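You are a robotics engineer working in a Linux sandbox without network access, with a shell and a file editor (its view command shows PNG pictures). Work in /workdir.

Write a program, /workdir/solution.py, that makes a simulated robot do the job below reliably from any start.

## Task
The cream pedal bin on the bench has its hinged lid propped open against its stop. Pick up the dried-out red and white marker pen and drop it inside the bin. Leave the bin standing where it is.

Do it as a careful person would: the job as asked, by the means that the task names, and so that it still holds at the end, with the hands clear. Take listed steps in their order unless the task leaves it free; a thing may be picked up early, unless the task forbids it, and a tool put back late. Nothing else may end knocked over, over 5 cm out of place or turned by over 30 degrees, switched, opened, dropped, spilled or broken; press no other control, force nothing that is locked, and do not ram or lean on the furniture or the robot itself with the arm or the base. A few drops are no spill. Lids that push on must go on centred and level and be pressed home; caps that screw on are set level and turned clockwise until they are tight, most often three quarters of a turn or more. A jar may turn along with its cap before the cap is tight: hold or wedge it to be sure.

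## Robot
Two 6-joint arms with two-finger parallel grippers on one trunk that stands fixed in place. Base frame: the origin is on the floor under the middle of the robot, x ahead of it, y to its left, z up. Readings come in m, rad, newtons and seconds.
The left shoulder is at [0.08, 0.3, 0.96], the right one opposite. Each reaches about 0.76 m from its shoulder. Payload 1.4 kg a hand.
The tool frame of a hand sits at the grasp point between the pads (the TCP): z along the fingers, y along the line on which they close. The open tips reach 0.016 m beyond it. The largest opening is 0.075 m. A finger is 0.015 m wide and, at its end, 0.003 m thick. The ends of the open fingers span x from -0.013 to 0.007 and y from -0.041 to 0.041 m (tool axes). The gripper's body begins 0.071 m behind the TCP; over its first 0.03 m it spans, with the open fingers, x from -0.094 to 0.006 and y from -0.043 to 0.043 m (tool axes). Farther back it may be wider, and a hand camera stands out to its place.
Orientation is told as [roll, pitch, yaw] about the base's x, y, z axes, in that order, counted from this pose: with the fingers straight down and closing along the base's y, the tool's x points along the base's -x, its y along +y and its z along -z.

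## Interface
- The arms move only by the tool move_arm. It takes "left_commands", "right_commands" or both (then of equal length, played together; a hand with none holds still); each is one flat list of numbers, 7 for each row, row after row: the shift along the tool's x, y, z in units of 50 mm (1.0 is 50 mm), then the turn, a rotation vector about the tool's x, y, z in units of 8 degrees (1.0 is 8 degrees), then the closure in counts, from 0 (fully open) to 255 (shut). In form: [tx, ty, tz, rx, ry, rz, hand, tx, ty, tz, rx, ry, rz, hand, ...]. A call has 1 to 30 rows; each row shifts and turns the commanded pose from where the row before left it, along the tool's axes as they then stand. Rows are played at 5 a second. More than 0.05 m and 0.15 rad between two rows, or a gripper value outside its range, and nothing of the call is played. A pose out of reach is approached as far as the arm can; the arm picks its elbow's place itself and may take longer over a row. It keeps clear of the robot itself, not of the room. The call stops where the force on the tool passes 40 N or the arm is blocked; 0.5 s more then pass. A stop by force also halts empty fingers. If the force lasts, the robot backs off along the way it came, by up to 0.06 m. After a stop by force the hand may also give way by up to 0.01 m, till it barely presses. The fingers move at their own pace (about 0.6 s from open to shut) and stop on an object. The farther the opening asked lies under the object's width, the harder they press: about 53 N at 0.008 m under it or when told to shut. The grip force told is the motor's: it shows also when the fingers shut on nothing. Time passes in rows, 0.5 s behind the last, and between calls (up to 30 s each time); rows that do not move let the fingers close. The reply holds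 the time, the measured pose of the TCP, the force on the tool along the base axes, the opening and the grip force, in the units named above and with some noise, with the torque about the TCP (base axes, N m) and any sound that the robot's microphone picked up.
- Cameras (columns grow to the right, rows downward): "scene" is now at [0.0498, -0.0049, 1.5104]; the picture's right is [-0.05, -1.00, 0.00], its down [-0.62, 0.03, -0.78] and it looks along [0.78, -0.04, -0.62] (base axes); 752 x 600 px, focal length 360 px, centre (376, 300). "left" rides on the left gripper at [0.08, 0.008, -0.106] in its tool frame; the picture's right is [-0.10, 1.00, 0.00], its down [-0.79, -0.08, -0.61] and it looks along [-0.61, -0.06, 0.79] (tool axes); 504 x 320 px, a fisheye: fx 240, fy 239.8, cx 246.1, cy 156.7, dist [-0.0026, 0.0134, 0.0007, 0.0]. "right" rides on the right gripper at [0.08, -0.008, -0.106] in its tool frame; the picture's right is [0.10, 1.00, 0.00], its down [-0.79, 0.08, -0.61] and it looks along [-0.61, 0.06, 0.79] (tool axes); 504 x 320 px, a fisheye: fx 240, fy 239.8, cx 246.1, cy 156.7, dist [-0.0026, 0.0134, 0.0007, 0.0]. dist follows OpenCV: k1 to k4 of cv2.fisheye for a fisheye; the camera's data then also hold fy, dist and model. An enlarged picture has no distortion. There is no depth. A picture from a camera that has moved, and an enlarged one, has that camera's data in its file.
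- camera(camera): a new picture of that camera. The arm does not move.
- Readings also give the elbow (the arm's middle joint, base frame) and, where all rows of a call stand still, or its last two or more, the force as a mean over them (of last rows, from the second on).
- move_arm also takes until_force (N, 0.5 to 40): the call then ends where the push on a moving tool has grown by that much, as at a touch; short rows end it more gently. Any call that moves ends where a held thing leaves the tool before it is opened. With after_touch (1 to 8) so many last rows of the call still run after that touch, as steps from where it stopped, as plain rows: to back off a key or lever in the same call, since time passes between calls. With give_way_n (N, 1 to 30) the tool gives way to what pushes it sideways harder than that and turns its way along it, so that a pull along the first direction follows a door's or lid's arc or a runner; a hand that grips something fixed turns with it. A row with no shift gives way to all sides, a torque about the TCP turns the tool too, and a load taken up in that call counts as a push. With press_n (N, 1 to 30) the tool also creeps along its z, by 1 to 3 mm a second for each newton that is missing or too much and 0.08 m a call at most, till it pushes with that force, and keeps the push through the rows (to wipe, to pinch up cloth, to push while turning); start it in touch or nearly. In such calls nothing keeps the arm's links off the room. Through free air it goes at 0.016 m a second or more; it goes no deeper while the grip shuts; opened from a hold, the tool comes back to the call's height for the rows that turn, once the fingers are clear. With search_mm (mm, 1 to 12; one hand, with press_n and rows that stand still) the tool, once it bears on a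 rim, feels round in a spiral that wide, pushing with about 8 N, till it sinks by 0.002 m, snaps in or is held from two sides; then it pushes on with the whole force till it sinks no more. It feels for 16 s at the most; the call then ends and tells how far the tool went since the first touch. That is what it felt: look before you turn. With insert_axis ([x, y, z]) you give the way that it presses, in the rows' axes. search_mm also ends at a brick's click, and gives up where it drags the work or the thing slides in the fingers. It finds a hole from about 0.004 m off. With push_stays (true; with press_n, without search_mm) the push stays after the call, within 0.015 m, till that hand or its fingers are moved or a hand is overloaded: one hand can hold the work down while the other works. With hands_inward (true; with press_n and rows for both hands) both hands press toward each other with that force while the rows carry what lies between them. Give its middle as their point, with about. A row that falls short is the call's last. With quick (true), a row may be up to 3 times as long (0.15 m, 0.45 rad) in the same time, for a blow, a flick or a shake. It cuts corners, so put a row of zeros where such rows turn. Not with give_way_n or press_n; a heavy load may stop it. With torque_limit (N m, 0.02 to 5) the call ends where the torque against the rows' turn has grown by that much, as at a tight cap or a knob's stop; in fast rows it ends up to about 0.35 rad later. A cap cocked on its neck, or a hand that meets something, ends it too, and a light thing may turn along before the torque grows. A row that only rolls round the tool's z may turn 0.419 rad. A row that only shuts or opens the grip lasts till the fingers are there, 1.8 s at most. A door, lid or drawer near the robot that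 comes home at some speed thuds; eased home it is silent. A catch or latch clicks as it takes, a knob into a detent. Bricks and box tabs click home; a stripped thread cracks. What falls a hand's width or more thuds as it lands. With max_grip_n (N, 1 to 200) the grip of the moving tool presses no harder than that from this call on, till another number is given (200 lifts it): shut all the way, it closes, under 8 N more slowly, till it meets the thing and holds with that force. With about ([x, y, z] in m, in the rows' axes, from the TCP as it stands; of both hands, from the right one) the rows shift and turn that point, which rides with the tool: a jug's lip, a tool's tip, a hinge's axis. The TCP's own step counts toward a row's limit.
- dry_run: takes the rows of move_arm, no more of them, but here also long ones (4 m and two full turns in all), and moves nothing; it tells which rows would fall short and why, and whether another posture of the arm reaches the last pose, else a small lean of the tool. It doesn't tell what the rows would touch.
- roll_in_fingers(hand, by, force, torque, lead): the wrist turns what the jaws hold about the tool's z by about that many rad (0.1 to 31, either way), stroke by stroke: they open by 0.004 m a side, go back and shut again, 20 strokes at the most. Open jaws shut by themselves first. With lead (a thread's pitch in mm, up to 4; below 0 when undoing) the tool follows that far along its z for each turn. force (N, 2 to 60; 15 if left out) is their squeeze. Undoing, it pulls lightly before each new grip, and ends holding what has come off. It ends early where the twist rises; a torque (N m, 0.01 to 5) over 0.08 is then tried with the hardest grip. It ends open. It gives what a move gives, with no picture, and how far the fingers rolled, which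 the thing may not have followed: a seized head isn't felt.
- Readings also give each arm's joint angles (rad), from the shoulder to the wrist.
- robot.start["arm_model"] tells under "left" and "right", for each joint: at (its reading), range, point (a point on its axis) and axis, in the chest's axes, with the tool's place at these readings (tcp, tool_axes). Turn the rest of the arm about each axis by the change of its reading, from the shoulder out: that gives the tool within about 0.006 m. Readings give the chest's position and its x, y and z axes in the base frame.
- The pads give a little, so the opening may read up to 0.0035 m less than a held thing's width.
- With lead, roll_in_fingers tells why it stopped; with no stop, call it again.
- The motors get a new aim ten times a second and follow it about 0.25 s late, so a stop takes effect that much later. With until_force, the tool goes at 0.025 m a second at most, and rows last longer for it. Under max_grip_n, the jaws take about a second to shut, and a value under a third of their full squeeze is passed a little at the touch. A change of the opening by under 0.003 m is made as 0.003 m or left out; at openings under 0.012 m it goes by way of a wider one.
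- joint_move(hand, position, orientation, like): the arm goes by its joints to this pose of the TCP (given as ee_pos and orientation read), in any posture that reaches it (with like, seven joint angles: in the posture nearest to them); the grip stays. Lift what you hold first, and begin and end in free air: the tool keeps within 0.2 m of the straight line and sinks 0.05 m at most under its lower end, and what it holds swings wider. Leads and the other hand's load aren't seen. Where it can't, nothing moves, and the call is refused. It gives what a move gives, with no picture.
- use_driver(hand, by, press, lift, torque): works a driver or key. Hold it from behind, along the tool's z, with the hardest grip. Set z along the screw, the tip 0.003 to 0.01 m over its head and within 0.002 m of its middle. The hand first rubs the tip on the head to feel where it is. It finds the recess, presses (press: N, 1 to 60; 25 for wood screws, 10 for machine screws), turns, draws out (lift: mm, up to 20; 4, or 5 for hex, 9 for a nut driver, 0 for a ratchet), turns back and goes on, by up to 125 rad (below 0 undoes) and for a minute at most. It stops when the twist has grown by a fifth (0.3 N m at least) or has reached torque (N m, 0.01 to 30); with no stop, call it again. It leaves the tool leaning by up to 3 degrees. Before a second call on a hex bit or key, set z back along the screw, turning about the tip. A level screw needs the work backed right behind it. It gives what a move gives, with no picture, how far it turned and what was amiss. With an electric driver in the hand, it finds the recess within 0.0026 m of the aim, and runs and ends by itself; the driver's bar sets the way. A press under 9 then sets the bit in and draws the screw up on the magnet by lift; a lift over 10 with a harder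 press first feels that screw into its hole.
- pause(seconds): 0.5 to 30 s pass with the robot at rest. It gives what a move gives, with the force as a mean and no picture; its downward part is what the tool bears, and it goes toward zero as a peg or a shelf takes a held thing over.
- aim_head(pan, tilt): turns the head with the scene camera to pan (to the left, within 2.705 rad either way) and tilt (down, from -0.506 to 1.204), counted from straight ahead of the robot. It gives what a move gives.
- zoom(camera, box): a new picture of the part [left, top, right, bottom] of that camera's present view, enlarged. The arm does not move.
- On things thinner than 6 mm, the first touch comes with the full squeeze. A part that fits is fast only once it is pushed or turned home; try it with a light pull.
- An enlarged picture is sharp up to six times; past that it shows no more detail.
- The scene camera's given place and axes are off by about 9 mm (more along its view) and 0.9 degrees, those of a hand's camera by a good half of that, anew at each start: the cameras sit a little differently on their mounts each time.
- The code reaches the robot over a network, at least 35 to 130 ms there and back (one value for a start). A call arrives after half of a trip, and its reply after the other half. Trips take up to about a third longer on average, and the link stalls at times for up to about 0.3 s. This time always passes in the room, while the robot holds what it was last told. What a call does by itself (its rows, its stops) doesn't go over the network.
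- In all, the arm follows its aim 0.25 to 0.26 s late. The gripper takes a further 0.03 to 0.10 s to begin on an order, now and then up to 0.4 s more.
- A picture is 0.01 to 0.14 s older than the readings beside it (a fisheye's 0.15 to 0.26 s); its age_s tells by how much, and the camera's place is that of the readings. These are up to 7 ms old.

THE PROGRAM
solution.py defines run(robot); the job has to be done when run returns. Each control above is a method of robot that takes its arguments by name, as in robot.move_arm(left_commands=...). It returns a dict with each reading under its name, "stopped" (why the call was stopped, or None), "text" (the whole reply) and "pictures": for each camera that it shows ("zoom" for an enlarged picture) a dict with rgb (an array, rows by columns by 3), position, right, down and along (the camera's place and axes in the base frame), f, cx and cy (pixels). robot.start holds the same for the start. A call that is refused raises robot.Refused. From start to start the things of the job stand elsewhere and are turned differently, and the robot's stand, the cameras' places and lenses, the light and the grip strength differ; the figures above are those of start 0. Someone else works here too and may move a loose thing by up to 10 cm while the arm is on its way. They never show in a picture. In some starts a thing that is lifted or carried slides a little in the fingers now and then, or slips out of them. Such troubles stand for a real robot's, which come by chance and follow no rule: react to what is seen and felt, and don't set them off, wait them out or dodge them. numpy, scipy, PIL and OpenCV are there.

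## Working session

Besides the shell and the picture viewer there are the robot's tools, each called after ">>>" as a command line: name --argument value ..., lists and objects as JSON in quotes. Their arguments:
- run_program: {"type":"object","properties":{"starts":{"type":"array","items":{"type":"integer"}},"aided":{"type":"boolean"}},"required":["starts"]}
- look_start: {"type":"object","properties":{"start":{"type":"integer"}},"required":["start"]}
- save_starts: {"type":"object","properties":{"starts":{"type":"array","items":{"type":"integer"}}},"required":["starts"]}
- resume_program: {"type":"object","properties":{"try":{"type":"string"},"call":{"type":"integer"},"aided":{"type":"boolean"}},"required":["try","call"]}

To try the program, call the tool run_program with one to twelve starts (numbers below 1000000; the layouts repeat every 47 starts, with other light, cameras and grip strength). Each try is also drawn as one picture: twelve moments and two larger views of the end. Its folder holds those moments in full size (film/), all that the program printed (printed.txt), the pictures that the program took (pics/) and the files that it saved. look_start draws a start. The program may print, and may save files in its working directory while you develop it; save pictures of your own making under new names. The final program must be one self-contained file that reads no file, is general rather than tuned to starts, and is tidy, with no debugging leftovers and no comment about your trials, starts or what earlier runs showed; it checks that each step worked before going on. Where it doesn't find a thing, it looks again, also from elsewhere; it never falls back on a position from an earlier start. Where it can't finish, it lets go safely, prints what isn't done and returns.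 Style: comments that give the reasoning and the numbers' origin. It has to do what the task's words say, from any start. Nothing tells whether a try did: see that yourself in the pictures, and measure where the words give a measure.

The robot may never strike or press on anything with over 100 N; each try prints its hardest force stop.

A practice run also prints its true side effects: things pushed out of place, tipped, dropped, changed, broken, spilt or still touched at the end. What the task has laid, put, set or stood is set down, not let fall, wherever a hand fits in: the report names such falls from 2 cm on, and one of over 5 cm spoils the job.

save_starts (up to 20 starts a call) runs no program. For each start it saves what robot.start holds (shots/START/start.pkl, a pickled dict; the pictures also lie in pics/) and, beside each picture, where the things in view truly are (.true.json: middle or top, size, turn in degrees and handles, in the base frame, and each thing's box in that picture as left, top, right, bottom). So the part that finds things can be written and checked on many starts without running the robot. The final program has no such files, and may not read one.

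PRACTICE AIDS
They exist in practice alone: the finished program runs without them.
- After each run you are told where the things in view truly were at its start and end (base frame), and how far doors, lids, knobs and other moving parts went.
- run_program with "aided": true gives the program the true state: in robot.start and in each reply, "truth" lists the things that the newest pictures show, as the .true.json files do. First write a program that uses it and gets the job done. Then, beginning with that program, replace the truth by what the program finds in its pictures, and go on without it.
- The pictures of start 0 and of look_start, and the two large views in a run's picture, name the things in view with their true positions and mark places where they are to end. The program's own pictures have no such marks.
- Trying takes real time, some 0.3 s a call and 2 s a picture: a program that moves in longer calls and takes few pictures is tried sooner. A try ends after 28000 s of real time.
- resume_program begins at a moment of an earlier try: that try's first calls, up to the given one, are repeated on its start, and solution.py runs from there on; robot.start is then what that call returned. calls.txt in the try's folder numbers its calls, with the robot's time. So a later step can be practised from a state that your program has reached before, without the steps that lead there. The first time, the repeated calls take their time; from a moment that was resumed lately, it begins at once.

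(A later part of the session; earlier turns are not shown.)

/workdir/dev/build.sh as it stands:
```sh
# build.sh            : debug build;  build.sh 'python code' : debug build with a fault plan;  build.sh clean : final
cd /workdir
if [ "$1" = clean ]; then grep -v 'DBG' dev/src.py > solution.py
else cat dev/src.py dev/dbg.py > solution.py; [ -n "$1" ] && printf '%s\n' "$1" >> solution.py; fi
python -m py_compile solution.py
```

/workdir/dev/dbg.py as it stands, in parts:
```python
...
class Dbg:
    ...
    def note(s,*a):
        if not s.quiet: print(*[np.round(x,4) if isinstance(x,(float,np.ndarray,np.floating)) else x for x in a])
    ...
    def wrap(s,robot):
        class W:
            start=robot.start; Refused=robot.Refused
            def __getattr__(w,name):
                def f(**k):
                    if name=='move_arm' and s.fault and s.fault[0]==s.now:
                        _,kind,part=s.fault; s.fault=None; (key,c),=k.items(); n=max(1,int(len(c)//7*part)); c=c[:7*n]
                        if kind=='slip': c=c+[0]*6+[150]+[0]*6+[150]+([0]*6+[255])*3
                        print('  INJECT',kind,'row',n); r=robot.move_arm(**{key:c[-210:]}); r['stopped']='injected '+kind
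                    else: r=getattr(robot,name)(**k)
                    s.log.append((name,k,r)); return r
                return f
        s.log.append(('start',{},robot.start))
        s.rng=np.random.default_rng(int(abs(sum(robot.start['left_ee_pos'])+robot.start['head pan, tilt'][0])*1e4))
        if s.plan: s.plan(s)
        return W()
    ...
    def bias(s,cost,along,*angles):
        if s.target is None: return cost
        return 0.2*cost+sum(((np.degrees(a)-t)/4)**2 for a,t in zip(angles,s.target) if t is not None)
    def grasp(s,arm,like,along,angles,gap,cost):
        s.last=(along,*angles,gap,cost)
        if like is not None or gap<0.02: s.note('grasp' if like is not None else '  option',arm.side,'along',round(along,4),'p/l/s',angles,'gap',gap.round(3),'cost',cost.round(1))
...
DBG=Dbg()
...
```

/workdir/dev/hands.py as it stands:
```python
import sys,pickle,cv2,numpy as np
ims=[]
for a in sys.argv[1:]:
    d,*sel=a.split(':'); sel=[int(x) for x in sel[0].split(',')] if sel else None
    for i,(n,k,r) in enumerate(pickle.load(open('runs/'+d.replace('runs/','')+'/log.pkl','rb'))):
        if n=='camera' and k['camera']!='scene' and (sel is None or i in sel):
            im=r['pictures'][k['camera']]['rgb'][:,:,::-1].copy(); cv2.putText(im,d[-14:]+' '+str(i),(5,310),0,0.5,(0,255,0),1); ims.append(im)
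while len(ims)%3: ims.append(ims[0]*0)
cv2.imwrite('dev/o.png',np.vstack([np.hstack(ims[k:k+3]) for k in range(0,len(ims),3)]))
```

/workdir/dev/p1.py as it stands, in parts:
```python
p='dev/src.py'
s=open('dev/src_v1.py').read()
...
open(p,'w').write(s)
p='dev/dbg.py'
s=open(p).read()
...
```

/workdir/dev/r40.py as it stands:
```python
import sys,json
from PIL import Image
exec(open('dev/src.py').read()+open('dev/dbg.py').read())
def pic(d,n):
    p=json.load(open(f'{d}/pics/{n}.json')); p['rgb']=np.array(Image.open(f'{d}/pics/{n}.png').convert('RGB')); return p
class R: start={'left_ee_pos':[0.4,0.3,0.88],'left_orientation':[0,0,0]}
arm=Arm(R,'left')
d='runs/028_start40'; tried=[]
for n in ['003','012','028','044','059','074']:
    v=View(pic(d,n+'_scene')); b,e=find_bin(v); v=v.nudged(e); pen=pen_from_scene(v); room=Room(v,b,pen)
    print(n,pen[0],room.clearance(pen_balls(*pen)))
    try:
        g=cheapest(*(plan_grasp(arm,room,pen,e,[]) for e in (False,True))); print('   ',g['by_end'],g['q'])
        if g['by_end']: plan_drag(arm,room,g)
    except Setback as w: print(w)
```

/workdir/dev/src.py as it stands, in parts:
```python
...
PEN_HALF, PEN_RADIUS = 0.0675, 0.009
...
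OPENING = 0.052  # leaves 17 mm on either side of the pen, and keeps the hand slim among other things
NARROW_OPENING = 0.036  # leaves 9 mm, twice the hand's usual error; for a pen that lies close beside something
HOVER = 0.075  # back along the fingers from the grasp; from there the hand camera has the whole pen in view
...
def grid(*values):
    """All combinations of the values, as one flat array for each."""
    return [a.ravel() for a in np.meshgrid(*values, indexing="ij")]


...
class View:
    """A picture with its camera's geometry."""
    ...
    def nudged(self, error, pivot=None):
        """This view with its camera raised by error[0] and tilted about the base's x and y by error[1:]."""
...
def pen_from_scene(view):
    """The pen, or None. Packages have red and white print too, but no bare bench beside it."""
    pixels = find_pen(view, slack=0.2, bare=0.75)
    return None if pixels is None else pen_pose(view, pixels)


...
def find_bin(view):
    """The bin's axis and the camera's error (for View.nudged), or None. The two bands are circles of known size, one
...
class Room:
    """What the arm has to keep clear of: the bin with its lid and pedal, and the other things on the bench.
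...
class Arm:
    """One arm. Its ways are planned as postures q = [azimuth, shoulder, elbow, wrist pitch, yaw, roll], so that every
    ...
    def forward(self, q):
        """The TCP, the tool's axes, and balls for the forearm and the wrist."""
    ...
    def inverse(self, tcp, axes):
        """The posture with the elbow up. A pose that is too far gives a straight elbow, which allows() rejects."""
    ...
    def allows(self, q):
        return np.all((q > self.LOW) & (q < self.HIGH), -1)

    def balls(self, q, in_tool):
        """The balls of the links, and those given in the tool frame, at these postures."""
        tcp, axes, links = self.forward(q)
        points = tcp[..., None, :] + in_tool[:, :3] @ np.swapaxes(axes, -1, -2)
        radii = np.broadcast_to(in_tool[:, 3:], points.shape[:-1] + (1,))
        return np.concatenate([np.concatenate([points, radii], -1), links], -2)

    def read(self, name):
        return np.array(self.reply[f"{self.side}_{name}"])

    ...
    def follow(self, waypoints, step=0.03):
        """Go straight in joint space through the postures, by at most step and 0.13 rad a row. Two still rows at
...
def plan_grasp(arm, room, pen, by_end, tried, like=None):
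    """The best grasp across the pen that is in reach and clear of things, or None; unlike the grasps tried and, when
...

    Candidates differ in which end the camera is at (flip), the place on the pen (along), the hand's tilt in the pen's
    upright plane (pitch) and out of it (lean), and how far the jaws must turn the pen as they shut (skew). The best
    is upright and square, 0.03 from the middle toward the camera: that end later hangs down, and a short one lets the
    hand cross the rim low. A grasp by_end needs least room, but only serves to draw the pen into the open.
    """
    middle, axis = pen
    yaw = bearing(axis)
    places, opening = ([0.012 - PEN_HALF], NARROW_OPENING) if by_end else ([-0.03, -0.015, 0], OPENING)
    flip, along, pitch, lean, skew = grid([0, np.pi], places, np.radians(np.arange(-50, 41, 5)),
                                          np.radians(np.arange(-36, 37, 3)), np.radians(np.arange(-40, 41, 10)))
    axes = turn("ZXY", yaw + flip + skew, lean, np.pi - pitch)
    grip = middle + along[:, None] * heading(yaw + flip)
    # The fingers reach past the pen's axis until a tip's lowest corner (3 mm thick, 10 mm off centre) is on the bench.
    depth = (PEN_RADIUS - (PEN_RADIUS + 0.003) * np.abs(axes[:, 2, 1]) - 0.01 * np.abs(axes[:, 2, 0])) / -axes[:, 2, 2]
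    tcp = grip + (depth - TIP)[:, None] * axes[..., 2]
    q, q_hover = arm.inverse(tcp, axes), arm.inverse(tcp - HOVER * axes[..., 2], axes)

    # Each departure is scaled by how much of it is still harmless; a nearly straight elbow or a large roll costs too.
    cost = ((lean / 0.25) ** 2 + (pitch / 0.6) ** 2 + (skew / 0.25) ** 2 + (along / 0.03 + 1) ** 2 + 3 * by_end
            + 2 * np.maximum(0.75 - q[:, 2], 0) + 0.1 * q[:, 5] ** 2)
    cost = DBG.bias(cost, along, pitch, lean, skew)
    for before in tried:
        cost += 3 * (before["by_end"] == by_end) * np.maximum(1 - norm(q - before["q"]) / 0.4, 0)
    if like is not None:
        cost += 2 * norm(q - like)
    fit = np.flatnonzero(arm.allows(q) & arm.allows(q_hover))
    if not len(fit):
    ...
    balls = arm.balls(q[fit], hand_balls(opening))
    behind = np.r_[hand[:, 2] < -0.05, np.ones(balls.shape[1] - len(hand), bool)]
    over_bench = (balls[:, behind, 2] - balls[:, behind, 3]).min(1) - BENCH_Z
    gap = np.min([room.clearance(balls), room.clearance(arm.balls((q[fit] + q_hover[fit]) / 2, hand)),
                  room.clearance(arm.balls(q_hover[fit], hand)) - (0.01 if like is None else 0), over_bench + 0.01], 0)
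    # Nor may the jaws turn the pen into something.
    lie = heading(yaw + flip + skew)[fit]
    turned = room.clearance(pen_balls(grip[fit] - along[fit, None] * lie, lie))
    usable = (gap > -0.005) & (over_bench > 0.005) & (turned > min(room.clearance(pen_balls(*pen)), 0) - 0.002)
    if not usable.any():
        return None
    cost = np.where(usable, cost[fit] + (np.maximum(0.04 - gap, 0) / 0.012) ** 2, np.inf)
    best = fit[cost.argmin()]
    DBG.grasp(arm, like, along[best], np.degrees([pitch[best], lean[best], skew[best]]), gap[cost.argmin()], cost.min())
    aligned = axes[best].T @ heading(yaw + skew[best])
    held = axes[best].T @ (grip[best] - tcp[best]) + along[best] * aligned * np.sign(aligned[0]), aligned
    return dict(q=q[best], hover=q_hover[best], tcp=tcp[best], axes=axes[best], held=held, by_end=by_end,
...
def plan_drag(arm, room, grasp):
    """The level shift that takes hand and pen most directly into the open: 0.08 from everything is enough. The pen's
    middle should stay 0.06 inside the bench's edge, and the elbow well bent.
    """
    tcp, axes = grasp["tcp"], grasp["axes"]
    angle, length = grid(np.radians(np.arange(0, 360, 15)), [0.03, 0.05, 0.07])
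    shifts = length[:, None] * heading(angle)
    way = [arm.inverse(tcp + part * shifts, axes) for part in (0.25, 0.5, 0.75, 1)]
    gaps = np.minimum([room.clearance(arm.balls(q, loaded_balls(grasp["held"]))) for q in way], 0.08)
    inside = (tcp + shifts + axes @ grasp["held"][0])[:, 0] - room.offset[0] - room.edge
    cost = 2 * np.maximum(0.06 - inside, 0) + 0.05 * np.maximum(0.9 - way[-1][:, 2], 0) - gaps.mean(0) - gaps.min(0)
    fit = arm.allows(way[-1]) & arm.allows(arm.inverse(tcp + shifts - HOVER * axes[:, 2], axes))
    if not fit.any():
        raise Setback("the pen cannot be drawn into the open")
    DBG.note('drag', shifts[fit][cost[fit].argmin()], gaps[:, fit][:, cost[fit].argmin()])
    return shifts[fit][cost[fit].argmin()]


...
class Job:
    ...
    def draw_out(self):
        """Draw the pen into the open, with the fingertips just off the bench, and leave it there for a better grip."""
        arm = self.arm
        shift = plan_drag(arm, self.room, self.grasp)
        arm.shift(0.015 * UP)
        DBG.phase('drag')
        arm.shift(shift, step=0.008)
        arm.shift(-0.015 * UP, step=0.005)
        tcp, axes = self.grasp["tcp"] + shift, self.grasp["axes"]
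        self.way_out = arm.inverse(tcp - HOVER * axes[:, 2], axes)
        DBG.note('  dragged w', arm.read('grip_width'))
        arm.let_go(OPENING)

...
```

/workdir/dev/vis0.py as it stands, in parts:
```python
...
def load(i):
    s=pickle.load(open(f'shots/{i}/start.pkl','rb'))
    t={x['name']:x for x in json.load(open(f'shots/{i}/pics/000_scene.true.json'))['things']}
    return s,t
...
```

```bash
cd /workdir && cat > dev/e2.py <<'E'
import sys,json
from PIL import Image
src=open('dev/src.py').read().replace('[0.012 - PEN_HALF], NARROW_OPENING','PL, NO').replace('grid([0, np.pi], places','grid(FL, places').replace('(along / 0.03 + 1) ** 2 + 3 * by_end','3.7*by_end+(not by_end)*(along / 0.03 + 1) ** 2').replace('gap > -0.005','gap > -0.015')
exec(src+open('dev/dbg.py').read())
DBG.quiet=True
def pic(d,n):
    p=json.load(open(f'{d}/pics/{n}.json')); p['rgb']=np.array(Image.open(f'{d}/pics/{n}.png').convert('RGB')); return p
class R: start={'left_ee_pos':[0.4,0.3,0.88],'left_orientation':[0,0,0]}
arm=Arm(R,'left')
d='runs/028_start40'; tried=[]
for n in ['012','028','074']:
    v=View(pic(d,n+'_scene')); b,e=find_bin(v); v=v.nudged(e); pen=pen_from_scene(v); room=Room(v,b,pen)
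    print(n,pen[0],'tangent at',(b-pen[0])@pen[1])
    for FL in ([0],[np.pi]):
      for PL in ([-0.0555],[0.0555]):
        for NO in (0.036,0.03):
          g=plan_grasp(arm,room,pen,True,[]); print(FL,PL,NO,g and (np.array(DBG.last),g['q']))
E
python dev/e2.py; python - <<'E'
import pickle
s=pickle.load(open('/workdir/shots/0/start.pkl','rb'))
for j in s['arm_model']['left']['joints'] if 'joints' in s['arm_model']['left'] else [s['arm_model']['left']]: print(j)
E
```

```text
012 [0.5596 0.0307 0.869 ] tangent at -0.02650149285296816
[0] [-0.0555] 0.036 (array([ -0.0555,  40.    , -18.    ,   0.    ,   0.0048,  15.3522]), array([-0.6758,  0.6087,  1.5497,  0.3854, -0.492 , -1.0746]))
[0] [-0.0555] 0.03 (array([ -0.0555,  35.    , -21.    ,   0.    ,   0.0079,  14.1587]), array([-0.6348,  0.5938,  1.5627,  0.3774, -0.3722, -1.0716]))
[0] [0.0555] 0.036 (array([  0.0555,  15.    , -24.    ,   0.    ,   0.0223,   9.3903]), array([-0.3354,  1.1445,  0.5273,  0.9895,  0.1005, -0.854 ]))
[0] [0.0555] 0.03 (array([  0.0555,  15.    , -24.    ,   0.    ,   0.0237,   9.0505]), array([-0.3354,  1.1445,  0.5273,  0.9895,  0.1005, -0.854 ]))
[3.141592653589793] [-0.0555] 0.036 None
[3.141592653589793] [-0.0555] 0.03 None
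[3.141592653589793] [0.0555] 0.036 (array([  0.0555, -15.    ,  21.    ,   0.    ,   0.0033,  15.7731]), array([-0.6796,  0.6228,  1.5404,  0.5385, -0.0812,  1.9933]))
[3.141592653589793] [0.0555] 0.03 (array([  0.0555, -15.    ,  21.    ,   0.    ,   0.0061,  14.425 ]), array([-0.6796,  0.6228,  1.5404,  0.5385, -0.0812,  1.9933]))
028 [0.5677 0.0163 0.869 ] tangent at -0.028354029669477185
[0] [-0.0555] 0.036 (array([ -0.0555,  35.    , -21.    ,   0.    ,  -0.0114,  25.3422]), array([-0.6499,  0.6523,  1.4655,  0.4218, -0.3822, -1.0871]))
[0] [-0.0555] 0.03 (array([ -0.0555,  40.    , -18.    ,   0.    ,  -0.009 ,  23.4414]), array([-0.6894,  0.6689,  1.4486,  0.4335, -0.5009, -1.0896]))
[0] [0.0555] 0.036 (array([  0.0555,  20.    , -27.    ,   0.    ,   0.0098,  14.0225]), array([-0.3655,  1.0288,  0.7807,  0.7554,  0.0487, -0.905 ]))
[0] [0.0555] 0.03 (array([  0.0555,  15.    , -27.    ,   0.    ,   0.012 ,  13.5162]), array([-0.3437,  1.1806,  0.4769,  0.964 ,  0.128 , -0.8814]))
[3.141592653589793] [-0.0555] 0.036 None
[3.141592653589793] [-0.0555] 0.03 None
[3.141592653589793] [0.0555] 0.036 (array([  0.0555, -35.    ,  21.    ,   0.    ,  -0.0114,  25.619 ]), array([-0.8108,  0.6912,  1.5906,  0.3192, -0.4693,  1.9059]))
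[3.141592653589793] [0.0555] 0.03 (array([  0.0555, -30.    ,  12.    ,   0.    ,  -0.0111,  23.6689]), array([-0.7962,  0.7747,  1.357 ,  0.6342, -0.4261,  1.9309]))
074 [0.5719 0.0148 0.869 ] tangent at -0.0034834291362373835
[0] [-0.0555] 0.036 (array([ -0.0555,  40.    , -24.    ,   0.    ,  -0.0016,  19.9498]), array([-0.6064,  0.5506,  1.6989,  0.1335, -0.2684, -0.8786]))
[0] [-0.0555] 0.03 (array([ -0.0555,  40.    , -21.    ,   0.    ,  -0.0002,  18.4774]), array([-0.6184,  0.5728,  1.643 ,  0.2018, -0.3023, -0.8632]))
[0] [0.0555] 0.036 (array([  0.0555,  25.    , -27.    ,   0.    ,  -0.0022,  20.3235]), array([-0.3726,  1.0841,  0.6888,  0.7451,  0.1024, -0.7372]))
[0] [0.0555] 0.03 (array([  0.0555,  30.    , -24.    , -10.    ,  -0.0007,  19.313 ]), array([-0.3782,  1.0634,  0.7301,  0.6983,  0.1126, -0.5807]))
[3.141592653589793] [-0.0555] 0.036 None
[3.141592653589793] [-0.0555] 0.03 None
[3.141592653589793] [0.0555] 0.036 (array([  0.0555, -25.    ,  18.    ,  10.    ,  -0.0053,  20.9663]), array([-0.7356,  0.6628,  1.5334,  0.4807, -0.2683,  1.9999]))
[3.141592653589793] [0.0555] 0.03 (array([  0.0555, -25.    ,  24.    ,  10.    ,  -0.0013,  19.7434]), array([-0.7224,  0.6067,  1.6617,  0.3165, -0.2228,  1.9891]))
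{'at': [0.00576, 0.46496, 0.0, 1.62839, 1.04807, 1.56626, -0.00367], 'range': [[-2.58309, 3.01942], [-1.53589, 2.05949], [0.0, 0.0], [0.03491, 3.05433], [-1.53589, 1.53589], [0.03491, 3.10669], [-2.05949, 2.05949]], 'point': [[0.06, 0.3, -0.0409], [0.08, 0.2999, 0.0], [0.08, 0.2999, 0.0], [0.1984, 0.2992, 0.236], [0.4406, 0.2978, 0.1657], [0.4801, 0.2976, 0.0917], [0.4406, 0.2977, 0.0564]], 'axis': [[0.0, 0.0, -1.0], [0.0057, 1.0, 0.0], [0.0, 0.0, 0.0], [0.0057, 1.0, 0.0], [0.0057, 1.0, 0.0], [1.0, -0.0057, 0.0002], [-0.0002, 0.0046, 1.0]], 'slides': [False, False, False, False, False, False, False], 'tcp': [0.3967, 0.2975, -0.0746], 'tool_axes': [[-1.0, 0.0094, -0.0002], [0.0094, 0.9999, -0.0046], [0.0002, -0.0046, -1.0]]}
```

```bash
cd /workdir && cat > dev/rep.py <<'E'
class Edit:
    def __init__(s,p='/workdir/dev/src.py'): s.p=p; s.t=open(p).read()
    def __call__(s,a,b):
        if s.t.count(a)!=1: print('!!! MISMATCH',s.t.count(a),repr(a[:90])); return
        s.t=s.t.replace(a,b); open(s.p,'w').write(s.t)
E
python - <<'E'
import sys; sys.path.insert(0,'/workdir/dev')
from rep import Edit
rep=Edit()
rep('''    places, opening = ([0.012 - PEN_HALF], NARROW_OPENING) if by_end else ([-0.03, -0.015, 0], OPENING)''',
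'''    places, opening = ([-0.055, 0.055], NARROW_OPENING) if by_end else ([-0.03, -0.015, 0], OPENING)''')
rep('''    q, q_hover = arm.inverse(tcp, axes), arm.inverse(tcp - HOVER * axes[..., 2], axes)
''','''    # The looks before the grip are taken from back along the fingers. The camera sees only 0.08 to its own side of
    # them, so for a grasp at the other end the hand stays over the pen's middle for them.
    aloft = tcp + 1.2 * np.maximum(along, 0)[:, None] * axes[..., 0]
    q, q_close, q_hover = (arm.inverse(p, axes) for p in (tcp, aloft - CLOSE * axes[..., 2], aloft - HOVER * axes[..., 2]))
''')
rep('''(along / 0.03 + 1) ** 2 + 3 * by_end
''','''(4 if by_end else (along / 0.03 + 1) ** 2)
''')
rep('arm.balls((q[fit] + q_hover[fit]) / 2, hand)','arm.balls(q_close[fit], hand)')
rep('''dict(q=q[best], hover=q_hover[best], tcp=tcp[best], axes=axes[best], held=held, by_end=by_end,
                opening''','''dict(q=q[best], close=q_close[best], hover=q_hover[best], tcp=tcp[best], axes=axes[best], held=held,
                by_end=by_end, opening''')
rep('''arm.follow([grasp["hover"], arm.inverse(grasp["tcp"] - 0.035 * grasp["axes"][:, 2], grasp["axes"])], step=0.015)''','''arm.follow([grasp["hover"], grasp["close"]], step=0.015)''')
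rep('''HOVER = 0.075  # back along the fingers from the grasp; from there the hand camera has the whole pen in view
''','''HOVER = 0.075  # back along the fingers from the grasp; from there the hand camera has the whole pen in view
CLOSE = 0.035  # for the last look: the fingertips are still clear of the pen
''')
E
sed -n '/^def plan_grasp/,/^def cheapest/p' dev/src.py; python dev/r40.py
```

```text
def plan_grasp(arm, room, pen, by_end, tried, like=None):
    """The best grasp across the pen that is in reach and clear of things, or None; unlike the grasps tried and, when
    a grasp is only being corrected, like that posture.

    Candidates differ in which end the camera is at (flip), the place on the pen (along), the hand's tilt in the pen's
    upright plane (pitch) and out of it (lean), and how far the jaws must turn the pen as they shut (skew). The best
    is upright and square, 0.03 from the middle toward the camera: that end later hangs down, and a short one lets the
    hand cross the rim low. A grasp by_end needs least room, but only serves to draw the pen into the open.
    """
    middle, axis = pen
    yaw = bearing(axis)
    places, opening = ([-0.055, 0.055], NARROW_OPENING) if by_end else ([-0.03, -0.015, 0], OPENING)
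    flip, along, pitch, lean, skew = grid([0, np.pi], places, np.radians(np.arange(-50, 41, 5)),
                                          np.radians(np.arange(-36, 37, 3)), np.radians(np.arange(-40, 41, 10)))
    axes = turn("ZXY", yaw + flip + skew, lean, np.pi - pitch)
    grip = middle + along[:, None] * heading(yaw + flip)
    # The fingers reach past the pen's axis until a tip's lowest corner (3 mm thick, 10 mm off centre) is on the bench.
    depth = (PEN_RADIUS - (PEN_RADIUS + 0.003) * np.abs(axes[:, 2, 1]) - 0.01 * np.abs(axes[:, 2, 0])) / -axes[:, 2, 2]
    tcp = grip + (depth - TIP)[:, None] * axes[..., 2]
    # The looks before the grip are taken from back along the fingers. The camera sees only 0.08 to its own side of
    # them, so for a grasp at the other end the hand stays over the pen's middle for them.
    aloft = tcp + 1.2 * np.maximum(along, 0)[:, None] * axes[..., 0]
    q, q_close, q_hover = (arm.inverse(p, axes) for p in (tcp, aloft - CLOSE * axes[..., 2], aloft - HOVER * axes[..., 2]))

    # Each departure is scaled by how much of it is still harmless; a nearly straight elbow or a large roll costs too.
    cost = ((lean / 0.25) ** 2 + (pitch / 0.6) ** 2 + (skew / 0.25) ** 2 + (4 if by_end else (along / 0.03 + 1) ** 2)
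            + 2 * np.maximum(0.75 - q[:, 2], 0) + 0.1 * q[:, 5] ** 2)
    cost = DBG.bias(cost, along, pitch, lean, skew)
    for before in tried:
        cost += 3 * (before["by_end"] == by_end) * np.maximum(1 - norm(q - before["q"]) / 0.4, 0)
    if like is not None:
        cost += 2 * norm(q - like)
    fit = np.flatnonzero(arm.allows(q) & arm.allows(q_hover))
    if not len(fit):
        return None
    fit = fit[np.argsort(cost[fit])[:8000]]

    # A gap of 0.04 is ample, and a brush of 0.005 is the last resort for a pen that lies against something. The hover
    # needs 0.01 more while only the scene camera has seen the place. The bench is known better than the things, so
    # behind the fingers the hand may come 0.01 nearer to it, but it must not touch it before the fingertips do.
    hand = hand_balls(OPENING)
    balls = arm.balls(q[fit], hand_balls(opening))
    behind = np.r_[hand[:, 2] < -0.05, np.ones(balls.shape[1] - len(hand), bool)]
    over_bench = (balls[:, behind, 2] - balls[:, behind, 3]).min(1) - BENCH_Z
    gap = np.min([room.clearance(balls), room.clearance(arm.balls(q_close[fit], hand)),
                  room.clearance(arm.balls(q_hover[fit], hand)) - (0.01 if like is None else 0), over_bench + 0.01], 0)
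    # Nor may the jaws turn the pen into something.
    lie = heading(yaw + flip + skew)[fit]
    turned = room.clearance(pen_balls(grip[fit] - along[fit, None] * lie, lie))
    usable = (gap > -0.005) & (over_bench > 0.005) & (turned > min(room.clearance(pen_balls(*pen)), 0) - 0.002)
    if not usable.any():
        return None
    cost = np.where(usable, cost[fit] + (np.maximum(0.04 - gap, 0) / 0.012) ** 2, np.inf)
    best = fit[cost.argmin()]
    DBG.grasp(arm, like, along[best], np.degrees([pitch[best], lean[best], skew[best]]), gap[cost.argmin()], cost.min())
    aligned = axes[best].T @ heading(yaw + skew[best])
    held = axes[best].T @ (grip[best] - tcp[best]) + along[best] * aligned * np.sign(aligned[0]), aligned
    return dict(q=q[best], close=q_close[best], hover=q_hover[best], tcp=tcp[best], axes=axes[best], held=held,
                by_end=by_end, opening=opening, cost=cost.min())


def cheapest(*grasps):
003 [0.5179 0.0852 0.869 ] 0.07909069926513156
    False [-0.3814  0.9091  0.9155  1.1421  0.0408 -0.8406]
012 [0.5596 0.0307 0.869 ] 0.012229162383686442
  option left along -0.03 p/l/s [ 35. -21. -10.] gap -0.005 cost 17.7
  option left along 0.055 p/l/s [ 25. -18. -20.] gap 0.02 cost 11.2
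    True [-0.3632  1.1004  0.6041  0.9093  0.0673 -0.5406]
drag [-0.0181  0.0676  0.    ] [0.0421 0.0595 0.0769 0.0739]
028 [0.5677 0.0163 0.869 ] -0.004341661034761458
  option left along 0.055 p/l/s [ 25. -27. -20.] gap 0.007 cost 17.6
    True [-0.3383  1.0529  0.7452  0.7409  0.1993 -0.5981]
drag [-0.0181  0.0676  0.    ] [0.033  0.0497 0.0665 0.0709]
044 [0.5688 0.0161 0.869 ] -0.00392887840232008
  option left along 0.055 p/l/s [ 25. -24. -20.] gap 0.006 cost 17.9
    True [-0.3506  1.1732  0.4918  0.9056  0.1785 -0.5418]
drag [-0.0181  0.0676  0.    ] [0.0303 0.0469 0.0637 0.0719]
059 [0.5704 0.0154 0.869 ] -0.0033166612961778204
  option left along 0.055 p/l/s [ 35. -18. -20.] gap 0.0 cost 19.6
    True [-0.4018  0.9952  0.8587  0.6109  0.0377 -0.4685]
drag [0.   0.07 0.  ] [0.0242 0.0415 0.0588 0.0761]
074 [0.5719 0.0148 0.869 ] -0.0038595648703512626
  option left along -0.055 p/l/s [ 40. -24.   0.] gap -0.002 cost 20.4
    True [-0.6055  0.5518  1.6971  0.134  -0.2678 -0.878 ]
drag [-0.0181  0.0676  0.    ] [0.0136 0.0311 0.0486 0.066 ]
```

```bash
cd /workdir && python - <<'E'
import sys; sys.path.insert(0,'/workdir/dev')
from rep import Edit
rep=Edit()
rep('''    places, opening = ([-0.055, 0.055], NARROW_OPENING) if by_end else ([-0.03, -0.015, 0], OPENING)
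    flip, along, pitch, lean, skew = grid([0, np.pi], places, np.radians(np.arange(-50, 41, 5)),
                                          np.radians(np.arange(-36, 37, 3)), np.radians(np.arange(-40, 41, 10)))
''','''    if by_end:
        opening, places, skews = NARROW_OPENING, [-0.055, 0.055], [0]
    else:
        opening, places, skews = OPENING, [-0.03, -0.015, 0], np.arange(-40, 41, 10)
    flip, along, pitch, lean, skew = grid([0, np.pi], places, np.radians(np.arange(-50, 41, 5)),
                                          np.radians(np.arange(-36, 37, 3)), np.radians(skews))
''')
rep('''    # The looks before the grip are taken from back along the fingers. The camera sees only 0.08 to its own side of
    # them, so for a grasp at the other end the hand stays over the pen's middle for them.
    aloft = tcp + 1.2 * np.maximum(along, 0)[:, None] * axes[..., 0]
    q, q_close, q_hover = (arm.inverse(p, axes) for p in (tcp, aloft - CLOSE * axes[..., 2], aloft - HOVER * axes[..., 2]))
''','''    # The hand looks from back along its fingers. Its camera sees only 0.08 to its own side of them, so before a grasp
    # at the other end it waits over the pen's middle, and somewhat higher.
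    wait = tcp + np.maximum(along, 0)[:, None] * (axes @ [1.2, 0, -0.5])
    q = arm.inverse(tcp, axes)
    q_close, q_hover = (arm.inverse(wait - back * axes[..., 2], axes) for back in (CLOSE, HOVER))
''')
rep('''    way = [arm.inverse(tcp + part * shifts, axes) for part in (0.25, 0.5, 0.75, 1)]''','''    way = [arm.inverse(tcp + part * shifts, axes) for part in (0.25, 0.5, 0.75, 1)]
    way_out = arm.inverse(arm.forward(grasp["hover"])[0] + shifts, axes)''')
rep('''    fit = arm.allows(way[-1]) & arm.allows(arm.inverse(tcp + shifts - HOVER * axes[:, 2], axes))
''','''    fit = arm.allows(way[-1]) & arm.allows(way_out)
''')
rep('''    DBG.note('drag', shifts[fit][cost[fit].argmin()], gaps[:, fit][:, cost[fit].argmin()])
    return shifts[fit][cost[fit].argmin()]
''','''    best = np.where(fit, cost, np.inf).argmin()
    DBG.note('drag', shifts[best], gaps[:, best])
    return shifts[best], way_out[best]
''')
rep('''    """The level shift that takes hand and pen most directly into the open: 0.08 from everything is enough. The pen's
    middle should stay 0.06 inside the bench's edge, and the elbow well bent.
''','''    """The level shift that takes hand and pen most directly into the open, and the posture to back out to from there.
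    A gap of 0.08 is enough; the pen's middle should stay 0.06 inside the bench's edge, and the elbow well bent.
''')
rep('''        shift = plan_drag(arm, self.room, self.grasp)
''','''        shift, way_out = plan_drag(arm, self.room, self.grasp)
''')
rep('''        tcp, axes = self.grasp["tcp"] + shift, self.grasp["axes"]
        self.way_out = arm.inverse(tcp - HOVER * axes[:, 2], axes)
''','''        self.way_out = way_out
''')
rep('''    cost = DBG.bias(cost, along, pitch, lean, skew)
''','''    cost = DBG.bias(cost, along, pitch, lean, skew, by_end)
''')
rep=Edit('/workdir/dev/dbg.py')
rep('''        if s.target is None: return cost
''','''        if s.target is None: return cost
        if callable(s.target): return s.target(cost,along,*angles)
''')
E
python dev/r40.py; sh dev/build.sh
```

```text
003 [0.5179 0.0852 0.869 ] 0.07909069926513156
    False [-0.3814  0.9091  0.9155  1.1421  0.0408 -0.8406]
012 [0.5596 0.0307 0.869 ] 0.012229162383686442
  option left along -0.03 p/l/s [ 35. -21. -10.] gap -0.005 cost 17.7
    True [-0.2809  1.0472  0.7764  0.788   0.2934 -0.8509]
drag [-0.035   0.0606  0.    ] [0.0296 0.047  0.057  0.0427]
028 [0.5677 0.0163 0.869 ] -0.004341661034761458
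  option left along 0.055 p/l/s [ 10. -36.   0.] gap 0.01 cost 16.7
    True [-0.2908  1.072   0.7559  0.7391  0.3204 -0.8834]
drag [-0.035   0.0606  0.    ] [0.013  0.0304 0.0478 0.0503]
044 [0.5688 0.0161 0.869 ] -0.00392887840232008
  option left along 0.055 p/l/s [ 10. -36.   0.] gap 0.009 cost 17.4
    True [-0.2889  1.142   0.6181  0.8211  0.3466 -0.8399]
drag [-0.035   0.0606  0.    ] [0.0134 0.0308 0.0482 0.0425]
059 [0.5704 0.0154 0.869 ] -0.0033166612961778204
  option left along 0.055 p/l/s [ 15. -33.   0.] gap 0.003 cost 19.5
    True [-0.3154  1.194   0.4929  0.8878  0.2825 -0.7788]
drag [-0.0181  0.0676  0.    ] [0.0141 0.0315 0.049  0.0657]
074 [0.5719 0.0148 0.869 ] -0.0038595648703512626
  option left along -0.055 p/l/s [ 40. -24.   0.] gap -0.002 cost 20.4
    True [-0.6055  0.5518  1.6971  0.134  -0.2678 -0.878 ]
drag [-0.0181  0.0676  0.    ] [0.0136 0.0311 0.0486 0.066 ]
```

>>> resume_program --try "028_start40" --call 10 --aided true

```text
start 40: the program ran to its end; ended at 97 s after 43 calls; force stops 0; side effects: none; picture: runs/029_start40/film.png
truly, at the start (base frame, m): marker pen middle [0.517, 0.083, 0.869], turned 26.0 degrees; pedal bin middle [0.6, -0.116, 1.032], turned -86.0 degrees; pedal middle [0.45, -0.126, 0.899], turned to -0.0 degrees (shut 0.0, open 6.0); rubber stamp middle [0.581, 0.295, 0.899], turned -90.0 degrees; cash drawer middle [0.617, 0.12, 0.749], slid to 0.0 (shut 0.0, open 0.27); butter cracker box middle [0.778, 0.357, 0.966], turned 84.0 degrees; chicken cracker box middle [0.774, 0.155, 0.927], turned 95.0 degrees; left bench cupboard door middle [0.499, -0.341, 0.486], turned to 0.0 degrees (shut 0.0, open 108.0); flap middle [0.774, 0.155, 0.994], turned to -0.0 degrees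 (shut 0.0, open 170.0); flap middle [0.778, 0.357, 1.072], turned to -0.0 degrees (shut 0.0, open 170.0); stock card middle [0.825, -0.36, 0.86], turned -93.0 degrees
truly, at the end (base frame, m): marker pen middle [0.654, -0.083, 0.894], turned -32.0 degrees; pedal bin middle [0.6, -0.116, 1.032], turned -86.0 degrees; pedal middle [0.45, -0.126, 0.899], turned to -0.0 degrees (shut 0.0, open 6.0); rubber stamp middle [0.581, 0.295, 0.899], turned -90.0 degrees; left bench cupboard door middle [0.499, -0.341, 0.486], turned to 0.0 degrees (shut 0.0, open 108.0); stock card middle [0.825, -0.36, 0.86], turned -93.0 degrees
truly, parts that move: pedal turns from 0 (shut) to 6 (open) degrees: -0 at the start, -0 to -0 on the way, -0 at the end; cash drawer slides from 0 (shut) to 270 (open) mm: 0 at the start, 0 to 0 on the way, 0 at the end; left bench cupboard door turns from 0 (shut) to 108 (open) degrees: 0 at the start, 0 to 0 on the way, 0 at the end; flap turns from 0 (shut) to 170 (open) degrees: -0 at the start, -0 to -0 on the way, -0 at the end; flap turns from 0 (shut) to 170 (open) degrees: -0 at the start, -0 to -0 on the way, -0 at the end; flap turns from 0 (shut) to 170 (open) degrees: -0 at the start, -0 to -0 on the way, -0 at the end; pedal bin lid turns from 0 (shut) to 94 (open) degrees: 94 at the start, 94 to 94 on the way, 94 at the end; flap turns from 0 (shut) to 170 (open) degrees: -0 at the start, -0 to -0 on the way, -0 at the end
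survey [-2.  2.] pen [0.5593 0.0306] [1. 2.]
  option left along -0.03 p/l/s [ 35. -21. -10.] gap -0.005 cost 17.7
grasp left along 0.055 p/l/s [ 10. -33.   0.] gap 0.022 cost 11.7
  bench 0 -0.3 pressed [-17.  -1.  10.] F 5.9
drag [-0.0181  0.0676  0.    ] [0.0303 0.0476 0.0596 0.045 ]
  dragged w 0.0165
survey [-2.  2.] pen [0.5503 0.0846] [1. 3.]
grasp left along -0.03 p/l/s [  5. -12.   0.] gap 0.041 cost 0.9
  bench 0 0.0 pressed [-2.  4. 10.] F 8.4
  held [-30.   0.  13.] -> -29.0 w 0.0154 true-read [ 8.  3. -3.]
  held [-30.   0.  13.] -> -28.0 w 0.0154 true-read [ 1. -4.  5.]
  rim 0.025 35 [ 9. 10. -4.]
drop D 0.682 margin 0.061 gap 0.03 above 0.06 roll/pitch [ 0.  -7.5]
  DROP true r,z 0.036 1.256 true-est [ 3. -5. -5.]
   87.2 ['heard: thud']
The pen is in the bin.
```

>>> resume_program --try "028_start40" --call 22 --aided true

```text
start 40: the program ran to its end; ended at 123 s after 44 calls; force stops 0; side effects: none; picture: runs/030_start40/film.png
truly, at the start (base frame, m): marker pen middle [0.517, 0.083, 0.869], turned 26.0 degrees; pedal bin middle [0.6, -0.116, 1.032], turned -86.0 degrees; pedal middle [0.45, -0.126, 0.899], turned to -0.0 degrees (shut 0.0, open 6.0); rubber stamp middle [0.581, 0.295, 0.899], turned -90.0 degrees; cash drawer middle [0.617, 0.12, 0.749], slid to 0.0 (shut 0.0, open 0.27); butter cracker box middle [0.778, 0.357, 0.966], turned 84.0 degrees; chicken cracker box middle [0.774, 0.155, 0.927], turned 95.0 degrees; left bench cupboard door middle [0.499, -0.341, 0.486], turned to 0.0 degrees (shut 0.0, open 108.0); flap middle [0.774, 0.155, 0.994], turned to -0.0 degrees (shut 0.0, open 170.0); flap middle [0.778, 0.357, 1.072], turned to -0.0 degrees (shut 0.0, open 170.0); stock card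 middle [0.825, -0.36, 0.86], turned -93.0 degrees
truly, at the end (base frame, m): marker pen middle [0.648, -0.105, 0.892], turned -32.0 degrees; pedal bin middle [0.6, -0.116, 1.032], turned -86.0 degrees; pedal middle [0.45, -0.126, 0.899], turned to -0.0 degrees (shut 0.0, open 6.0); rubber stamp middle [0.581, 0.295, 0.899], turned -90.0 degrees; left bench cupboard door middle [0.499, -0.341, 0.486], turned to 0.0 degrees (shut 0.0, open 108.0); stock card middle [0.825, -0.36, 0.86], turned -93.0 degrees
truly, parts that move: pedal turns from 0 (shut) to 6 (open) degrees: -0 at the start, -0 to -0 on the way, -0 at the end; cash drawer slides from 0 (shut) to 270 (open) mm: 0 at the start, 0 to 0 on the way, 0 at the end; left bench cupboard door turns from 0 (shut) to 108 (open) degrees: 0 at the start, 0 to 0 on the way, 0 at the end; flap turns from 0 (shut) to 170 (open) degrees: -0 at the start, -0 to -0 on the way, -0 at the end; flap turns from 0 (shut) to 170 (open) degrees: -0 at the start, -0 to -0 on the way, -0 at the end; flap turns from 0 (shut) to 170 (open) degrees: -0 at the start, -0 to -0 on the way, -0 at the end; pedal bin lid turns from 0 (shut) to 94 (open) degrees: 94 at the start, 94 to 94 on the way, 94 at the end; flap turns from 0 (shut) to 170 (open) degrees: -0 at the start, -0 to -0 on the way, -0 at the end
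survey [-2.  2.] pen [0.5678 0.0163] [1. 1.]
  option left along 0.055 p/l/s [ 10. -36.   0.] gap 0.01 cost 16.7
grasp left along 0.055 p/l/s [ 10. -36.   0.] gap 0.01 cost 16.9
  bench 0 1.0 pressed [-0.  2. 11.] F 3.8
drag [-0.035   0.0606  0.    ] [0.0141 0.0314 0.0488 0.0526]
  dragged w 0.0168
survey [-2.  2.] pen [0.5407 0.0696] [1. 3.]
grasp left along -0.03 p/l/s [  5. -15.   0.] gap 0.036 cost 1.4
  bench 0 0.5 pressed [ 5.  4. 10.] F 5.9
  held [-30.   0.  13.] -> -23.0 w 0.0157 true-read [ 8.  2. -4.]
  held [-30.   0.  13.] -> -22.0 w 0.0157 true-read [ 3. -2.  6.]
  rim 0.025 35 [ 9. 10. -7.]
drop D 0.681 margin 0.066 gap 0.031 above 0.056 roll/pitch [ 0.  -7.5]
  DROP true r,z 0.032 1.253 true-est [ 3. -5. -9.]
   112.7 ['heard: thud']
The pen is in the bin.
```

>>> resume_program --try "028_start40" --call 57 --aided true

```text
start 40: the program ran to its end; ended at 200 s after 41 calls; force stops 0; side effects: none; picture: runs/031_start40/film.png
truly, at the start (base frame, m): marker pen middle [0.517, 0.083, 0.869], turned 26.0 degrees; pedal bin middle [0.6, -0.116, 1.032], turned -86.0 degrees; pedal middle [0.45, -0.126, 0.899], turned to -0.0 degrees (shut 0.0, open 6.0); rubber stamp middle [0.581, 0.295, 0.899], turned -90.0 degrees; cash drawer middle [0.617, 0.12, 0.749], slid to 0.0 (shut 0.0, open 0.27); butter cracker box middle [0.778, 0.357, 0.966], turned 84.0 degrees; chicken cracker box middle [0.774, 0.155, 0.927], turned 95.0 degrees; left bench cupboard door middle [0.499, -0.341, 0.486], turned to 0.0 degrees (shut 0.0, open 108.0); flap middle [0.774, 0.155, 0.994], turned to -0.0 degrees (shut 0.0, open 170.0); flap middle [0.778, 0.357, 1.072], turned to -0.0 degrees (shut 0.0, open 170.0); stock card middle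 [0.825, -0.36, 0.86], turned -93.0 degrees
truly, at the end (base frame, m): marker pen middle [0.632, -0.139, 0.893], turned 145.0 degrees; pedal bin middle [0.606, -0.124, 1.032], turned -85.0 degrees; pedal middle [0.456, -0.138, 0.899], turned to -0.0 degrees (shut 0.0, open 6.0); rubber stamp middle [0.581, 0.295, 0.899], turned -90.0 degrees; left bench cupboard door middle [0.499, -0.341, 0.486], turned to 0.0 degrees (shut 0.0, open 108.0); stock card middle [0.825, -0.36, 0.86], turned -93.0 degrees
truly, parts that move: pedal turns from 0 (shut) to 6 (open) degrees: -0 at the start, -0 to -0 on the way, -0 at the end; cash drawer slides from 0 (shut) to 270 (open) mm: 0 at the start, 0 to 0 on the way, 0 at the end; left bench cupboard door turns from 0 (shut) to 108 (open) degrees: 0 at the start, 0 to 0 on the way, 0 at the end; flap turns from 0 (shut) to 170 (open) degrees: -0 at the start, -0 to -0 on the way, -0 at the end; flap turns from 0 (shut) to 170 (open) degrees: -0 at the start, -0 to -0 on the way, -0 at the end; flap turns from 0 (shut) to 170 (open) degrees: -0 at the start, -0 to -0 on the way, -0 at the end; flap turns from 0 (shut) to 170 (open) degrees: -0 at the start, -0 to -0 on the way, -0 at the end; void key slides from 0 (shut) to 3 (open) mm: -0 at the start, -0 to -0 on the way, -0 at the end
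survey [-2.  2.] pen [0.572  0.0147] [1. 2.]
  option left along -0.055 p/l/s [ 40. -24.   0.] gap -0.002 cost 20.4
grasp left along -0.055 p/l/s [ 40. -24.   0.] gap -0.001 cost 20.2
  bench 0 0.1 pressed [-2. -1. 10.] F 7.0
Starting afresh: the pen is not in the fingers.
survey [-4.  3.] pen [0.5744 0.0405] [0. 0.]
grasp left along -0.03 p/l/s [ 0. 33.  0.] gap 0.017 cost 9.4
  bench 0 2.0 pressed [ 0.  4. 12.] F 4.8
  held [-30.   0.  13.] -> -37.0 w 0.0165 true-read [-9. -5. -5.]
  held [-30.   0.  13.] -> -36.0 w 0.0165 true-read [ 3. -2.  7.]
  rim 0.025 32 [-3. -6. -6.]
drop D 0.69 margin 0.063 gap 0.03 above 0.069 roll/pitch [ 0.  -7.5]
  DROP true r,z 0.041 1.268 true-est [ 2. -2. -7.]
   189.5 ['heard: thud']
The pen is in the bin.
```

```bash
cd /workdir && cat dev/trace.py | head -40; python dev/trace.py 031_start40:1:18; python dev/hands.py 031_start40
```

```text
import pickle,sys
exec(open('dev/src.py').read()+open('dev/dbg.py').read())
for d in sys.argv[1:]:
    d,a,b=(d+':0:999').split(':')[:3]; print(d); pen=None
    for i,(n,k,r) in enumerate(pickle.load(open(f'runs/{d}/log.pkl','rb'))):
        t=[x for x in r.get('truth') or [] if x['name']=='marker pen']
        if t: pen=t[0]
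        if not int(a)<=i<=int(b): continue
        if n=='move_arm':
            p=np.array(r['left_ee_pos']); ax=heading(np.radians(pen['yaw'])); c=list(k.values())[0]
            print(i,'t',r['time'],'rows',len(c)//7,'g',c[-1],'pos',p,'rel',(np.array([ax,np.cross(UP,ax),UP])@(p-pen['centre'])*1e3).round(0),'w',r['left_grip_width'],r['left_grasp_force'],'F',r['left_contact_force'][2],r.get('heard') or '',(r['stopped'] or '')[:30])
        else: print(i,n,k.get('camera'),t and (t[0]['centre'],t[0]['yaw'],t[0]['tilt']))
031_start40
1 t 128.2 rows 7 g 0.0 pos [0.3039 0.5486 1.0897] rel [-130.  584.  222.] w 0.075 0.0 F -3.1  
2 t 130.0 rows 6 g 0.0 pos [0.3032 0.5507 0.9984] rel [-130.  587.  130.] w 0.075 0.0 F 2.2  
3 camera scene ([0.571, 0.013, 0.868], 14.0, 54)
4 t 136.0 rows 23 g 78.0 pos [0.4542 0.0174 0.9322] rel [-112.   33.   64.] w 0.0521 0.0 F 1.5  
5 camera left ([0.571, 0.013, 0.868], 14.0, 54)
6 t 138.1 rows 7 g 78.0 pos [0.4685 0.0019 0.9004] rel [-102.   14.   32.] w 0.0521 0.0 F -1.0  
7 camera left ([0.571, 0.013, 0.868], 14.0, 54)
8 t 140.2 rows 7 g 133.0 pos [ 0.4911 -0.0069  0.8859] rel [-82.   0.  18.] w 0.0361 0.4 F 4.0  
9 t 141.4 rows 3 g 133.0 pos [ 0.4912 -0.0069  0.8857] rel [-82.  -0.  18.] w 0.0361 0.1 F 7.0  
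10 t 144.1 rows 8 g 255.0 pos [ 0.4991 -0.0084  0.878 ] rel [-88.  17.  10.] w 0.0 43.1 F 2.8  
11 t 146.1 rows 6 g 133.0 pos [ 0.5019 -0.0188  0.8864] rel [-93.   8.  18.] w 0.0358 0.0 F 2.6  
12 t 148.2 rows 8 g 133.0 pos [0.4464 0.0047 0.9258] rel [-116.   63.   58.] w 0.0361 0.1 F -0.8  
13 t 154.0 rows 25 g 133.0 pos [0.2994 0.5484 0.9973] rel [156. 556. 129.] w 0.0361 0.1 F -2.5  
14 camera scene ([0.574, 0.04, 0.868], 44.0, 145)
15 t 161.0 rows 28 g 78.0 pos [0.5662 0.1061 0.9379] rel [40. 53. 70.] w 0.0521 0.2 F -1.6  
16 camera left ([0.574, 0.04, 0.868], 44.0, 145)
17 t 163.2 rows 6 g 78.0 pos [0.5827 0.0873 0.9054] rel [39. 28. 37.] w 0.0521 0.0 F -0.6  
18 camera left ([0.574, 0.04, 0.868], 44.0, 145)
```

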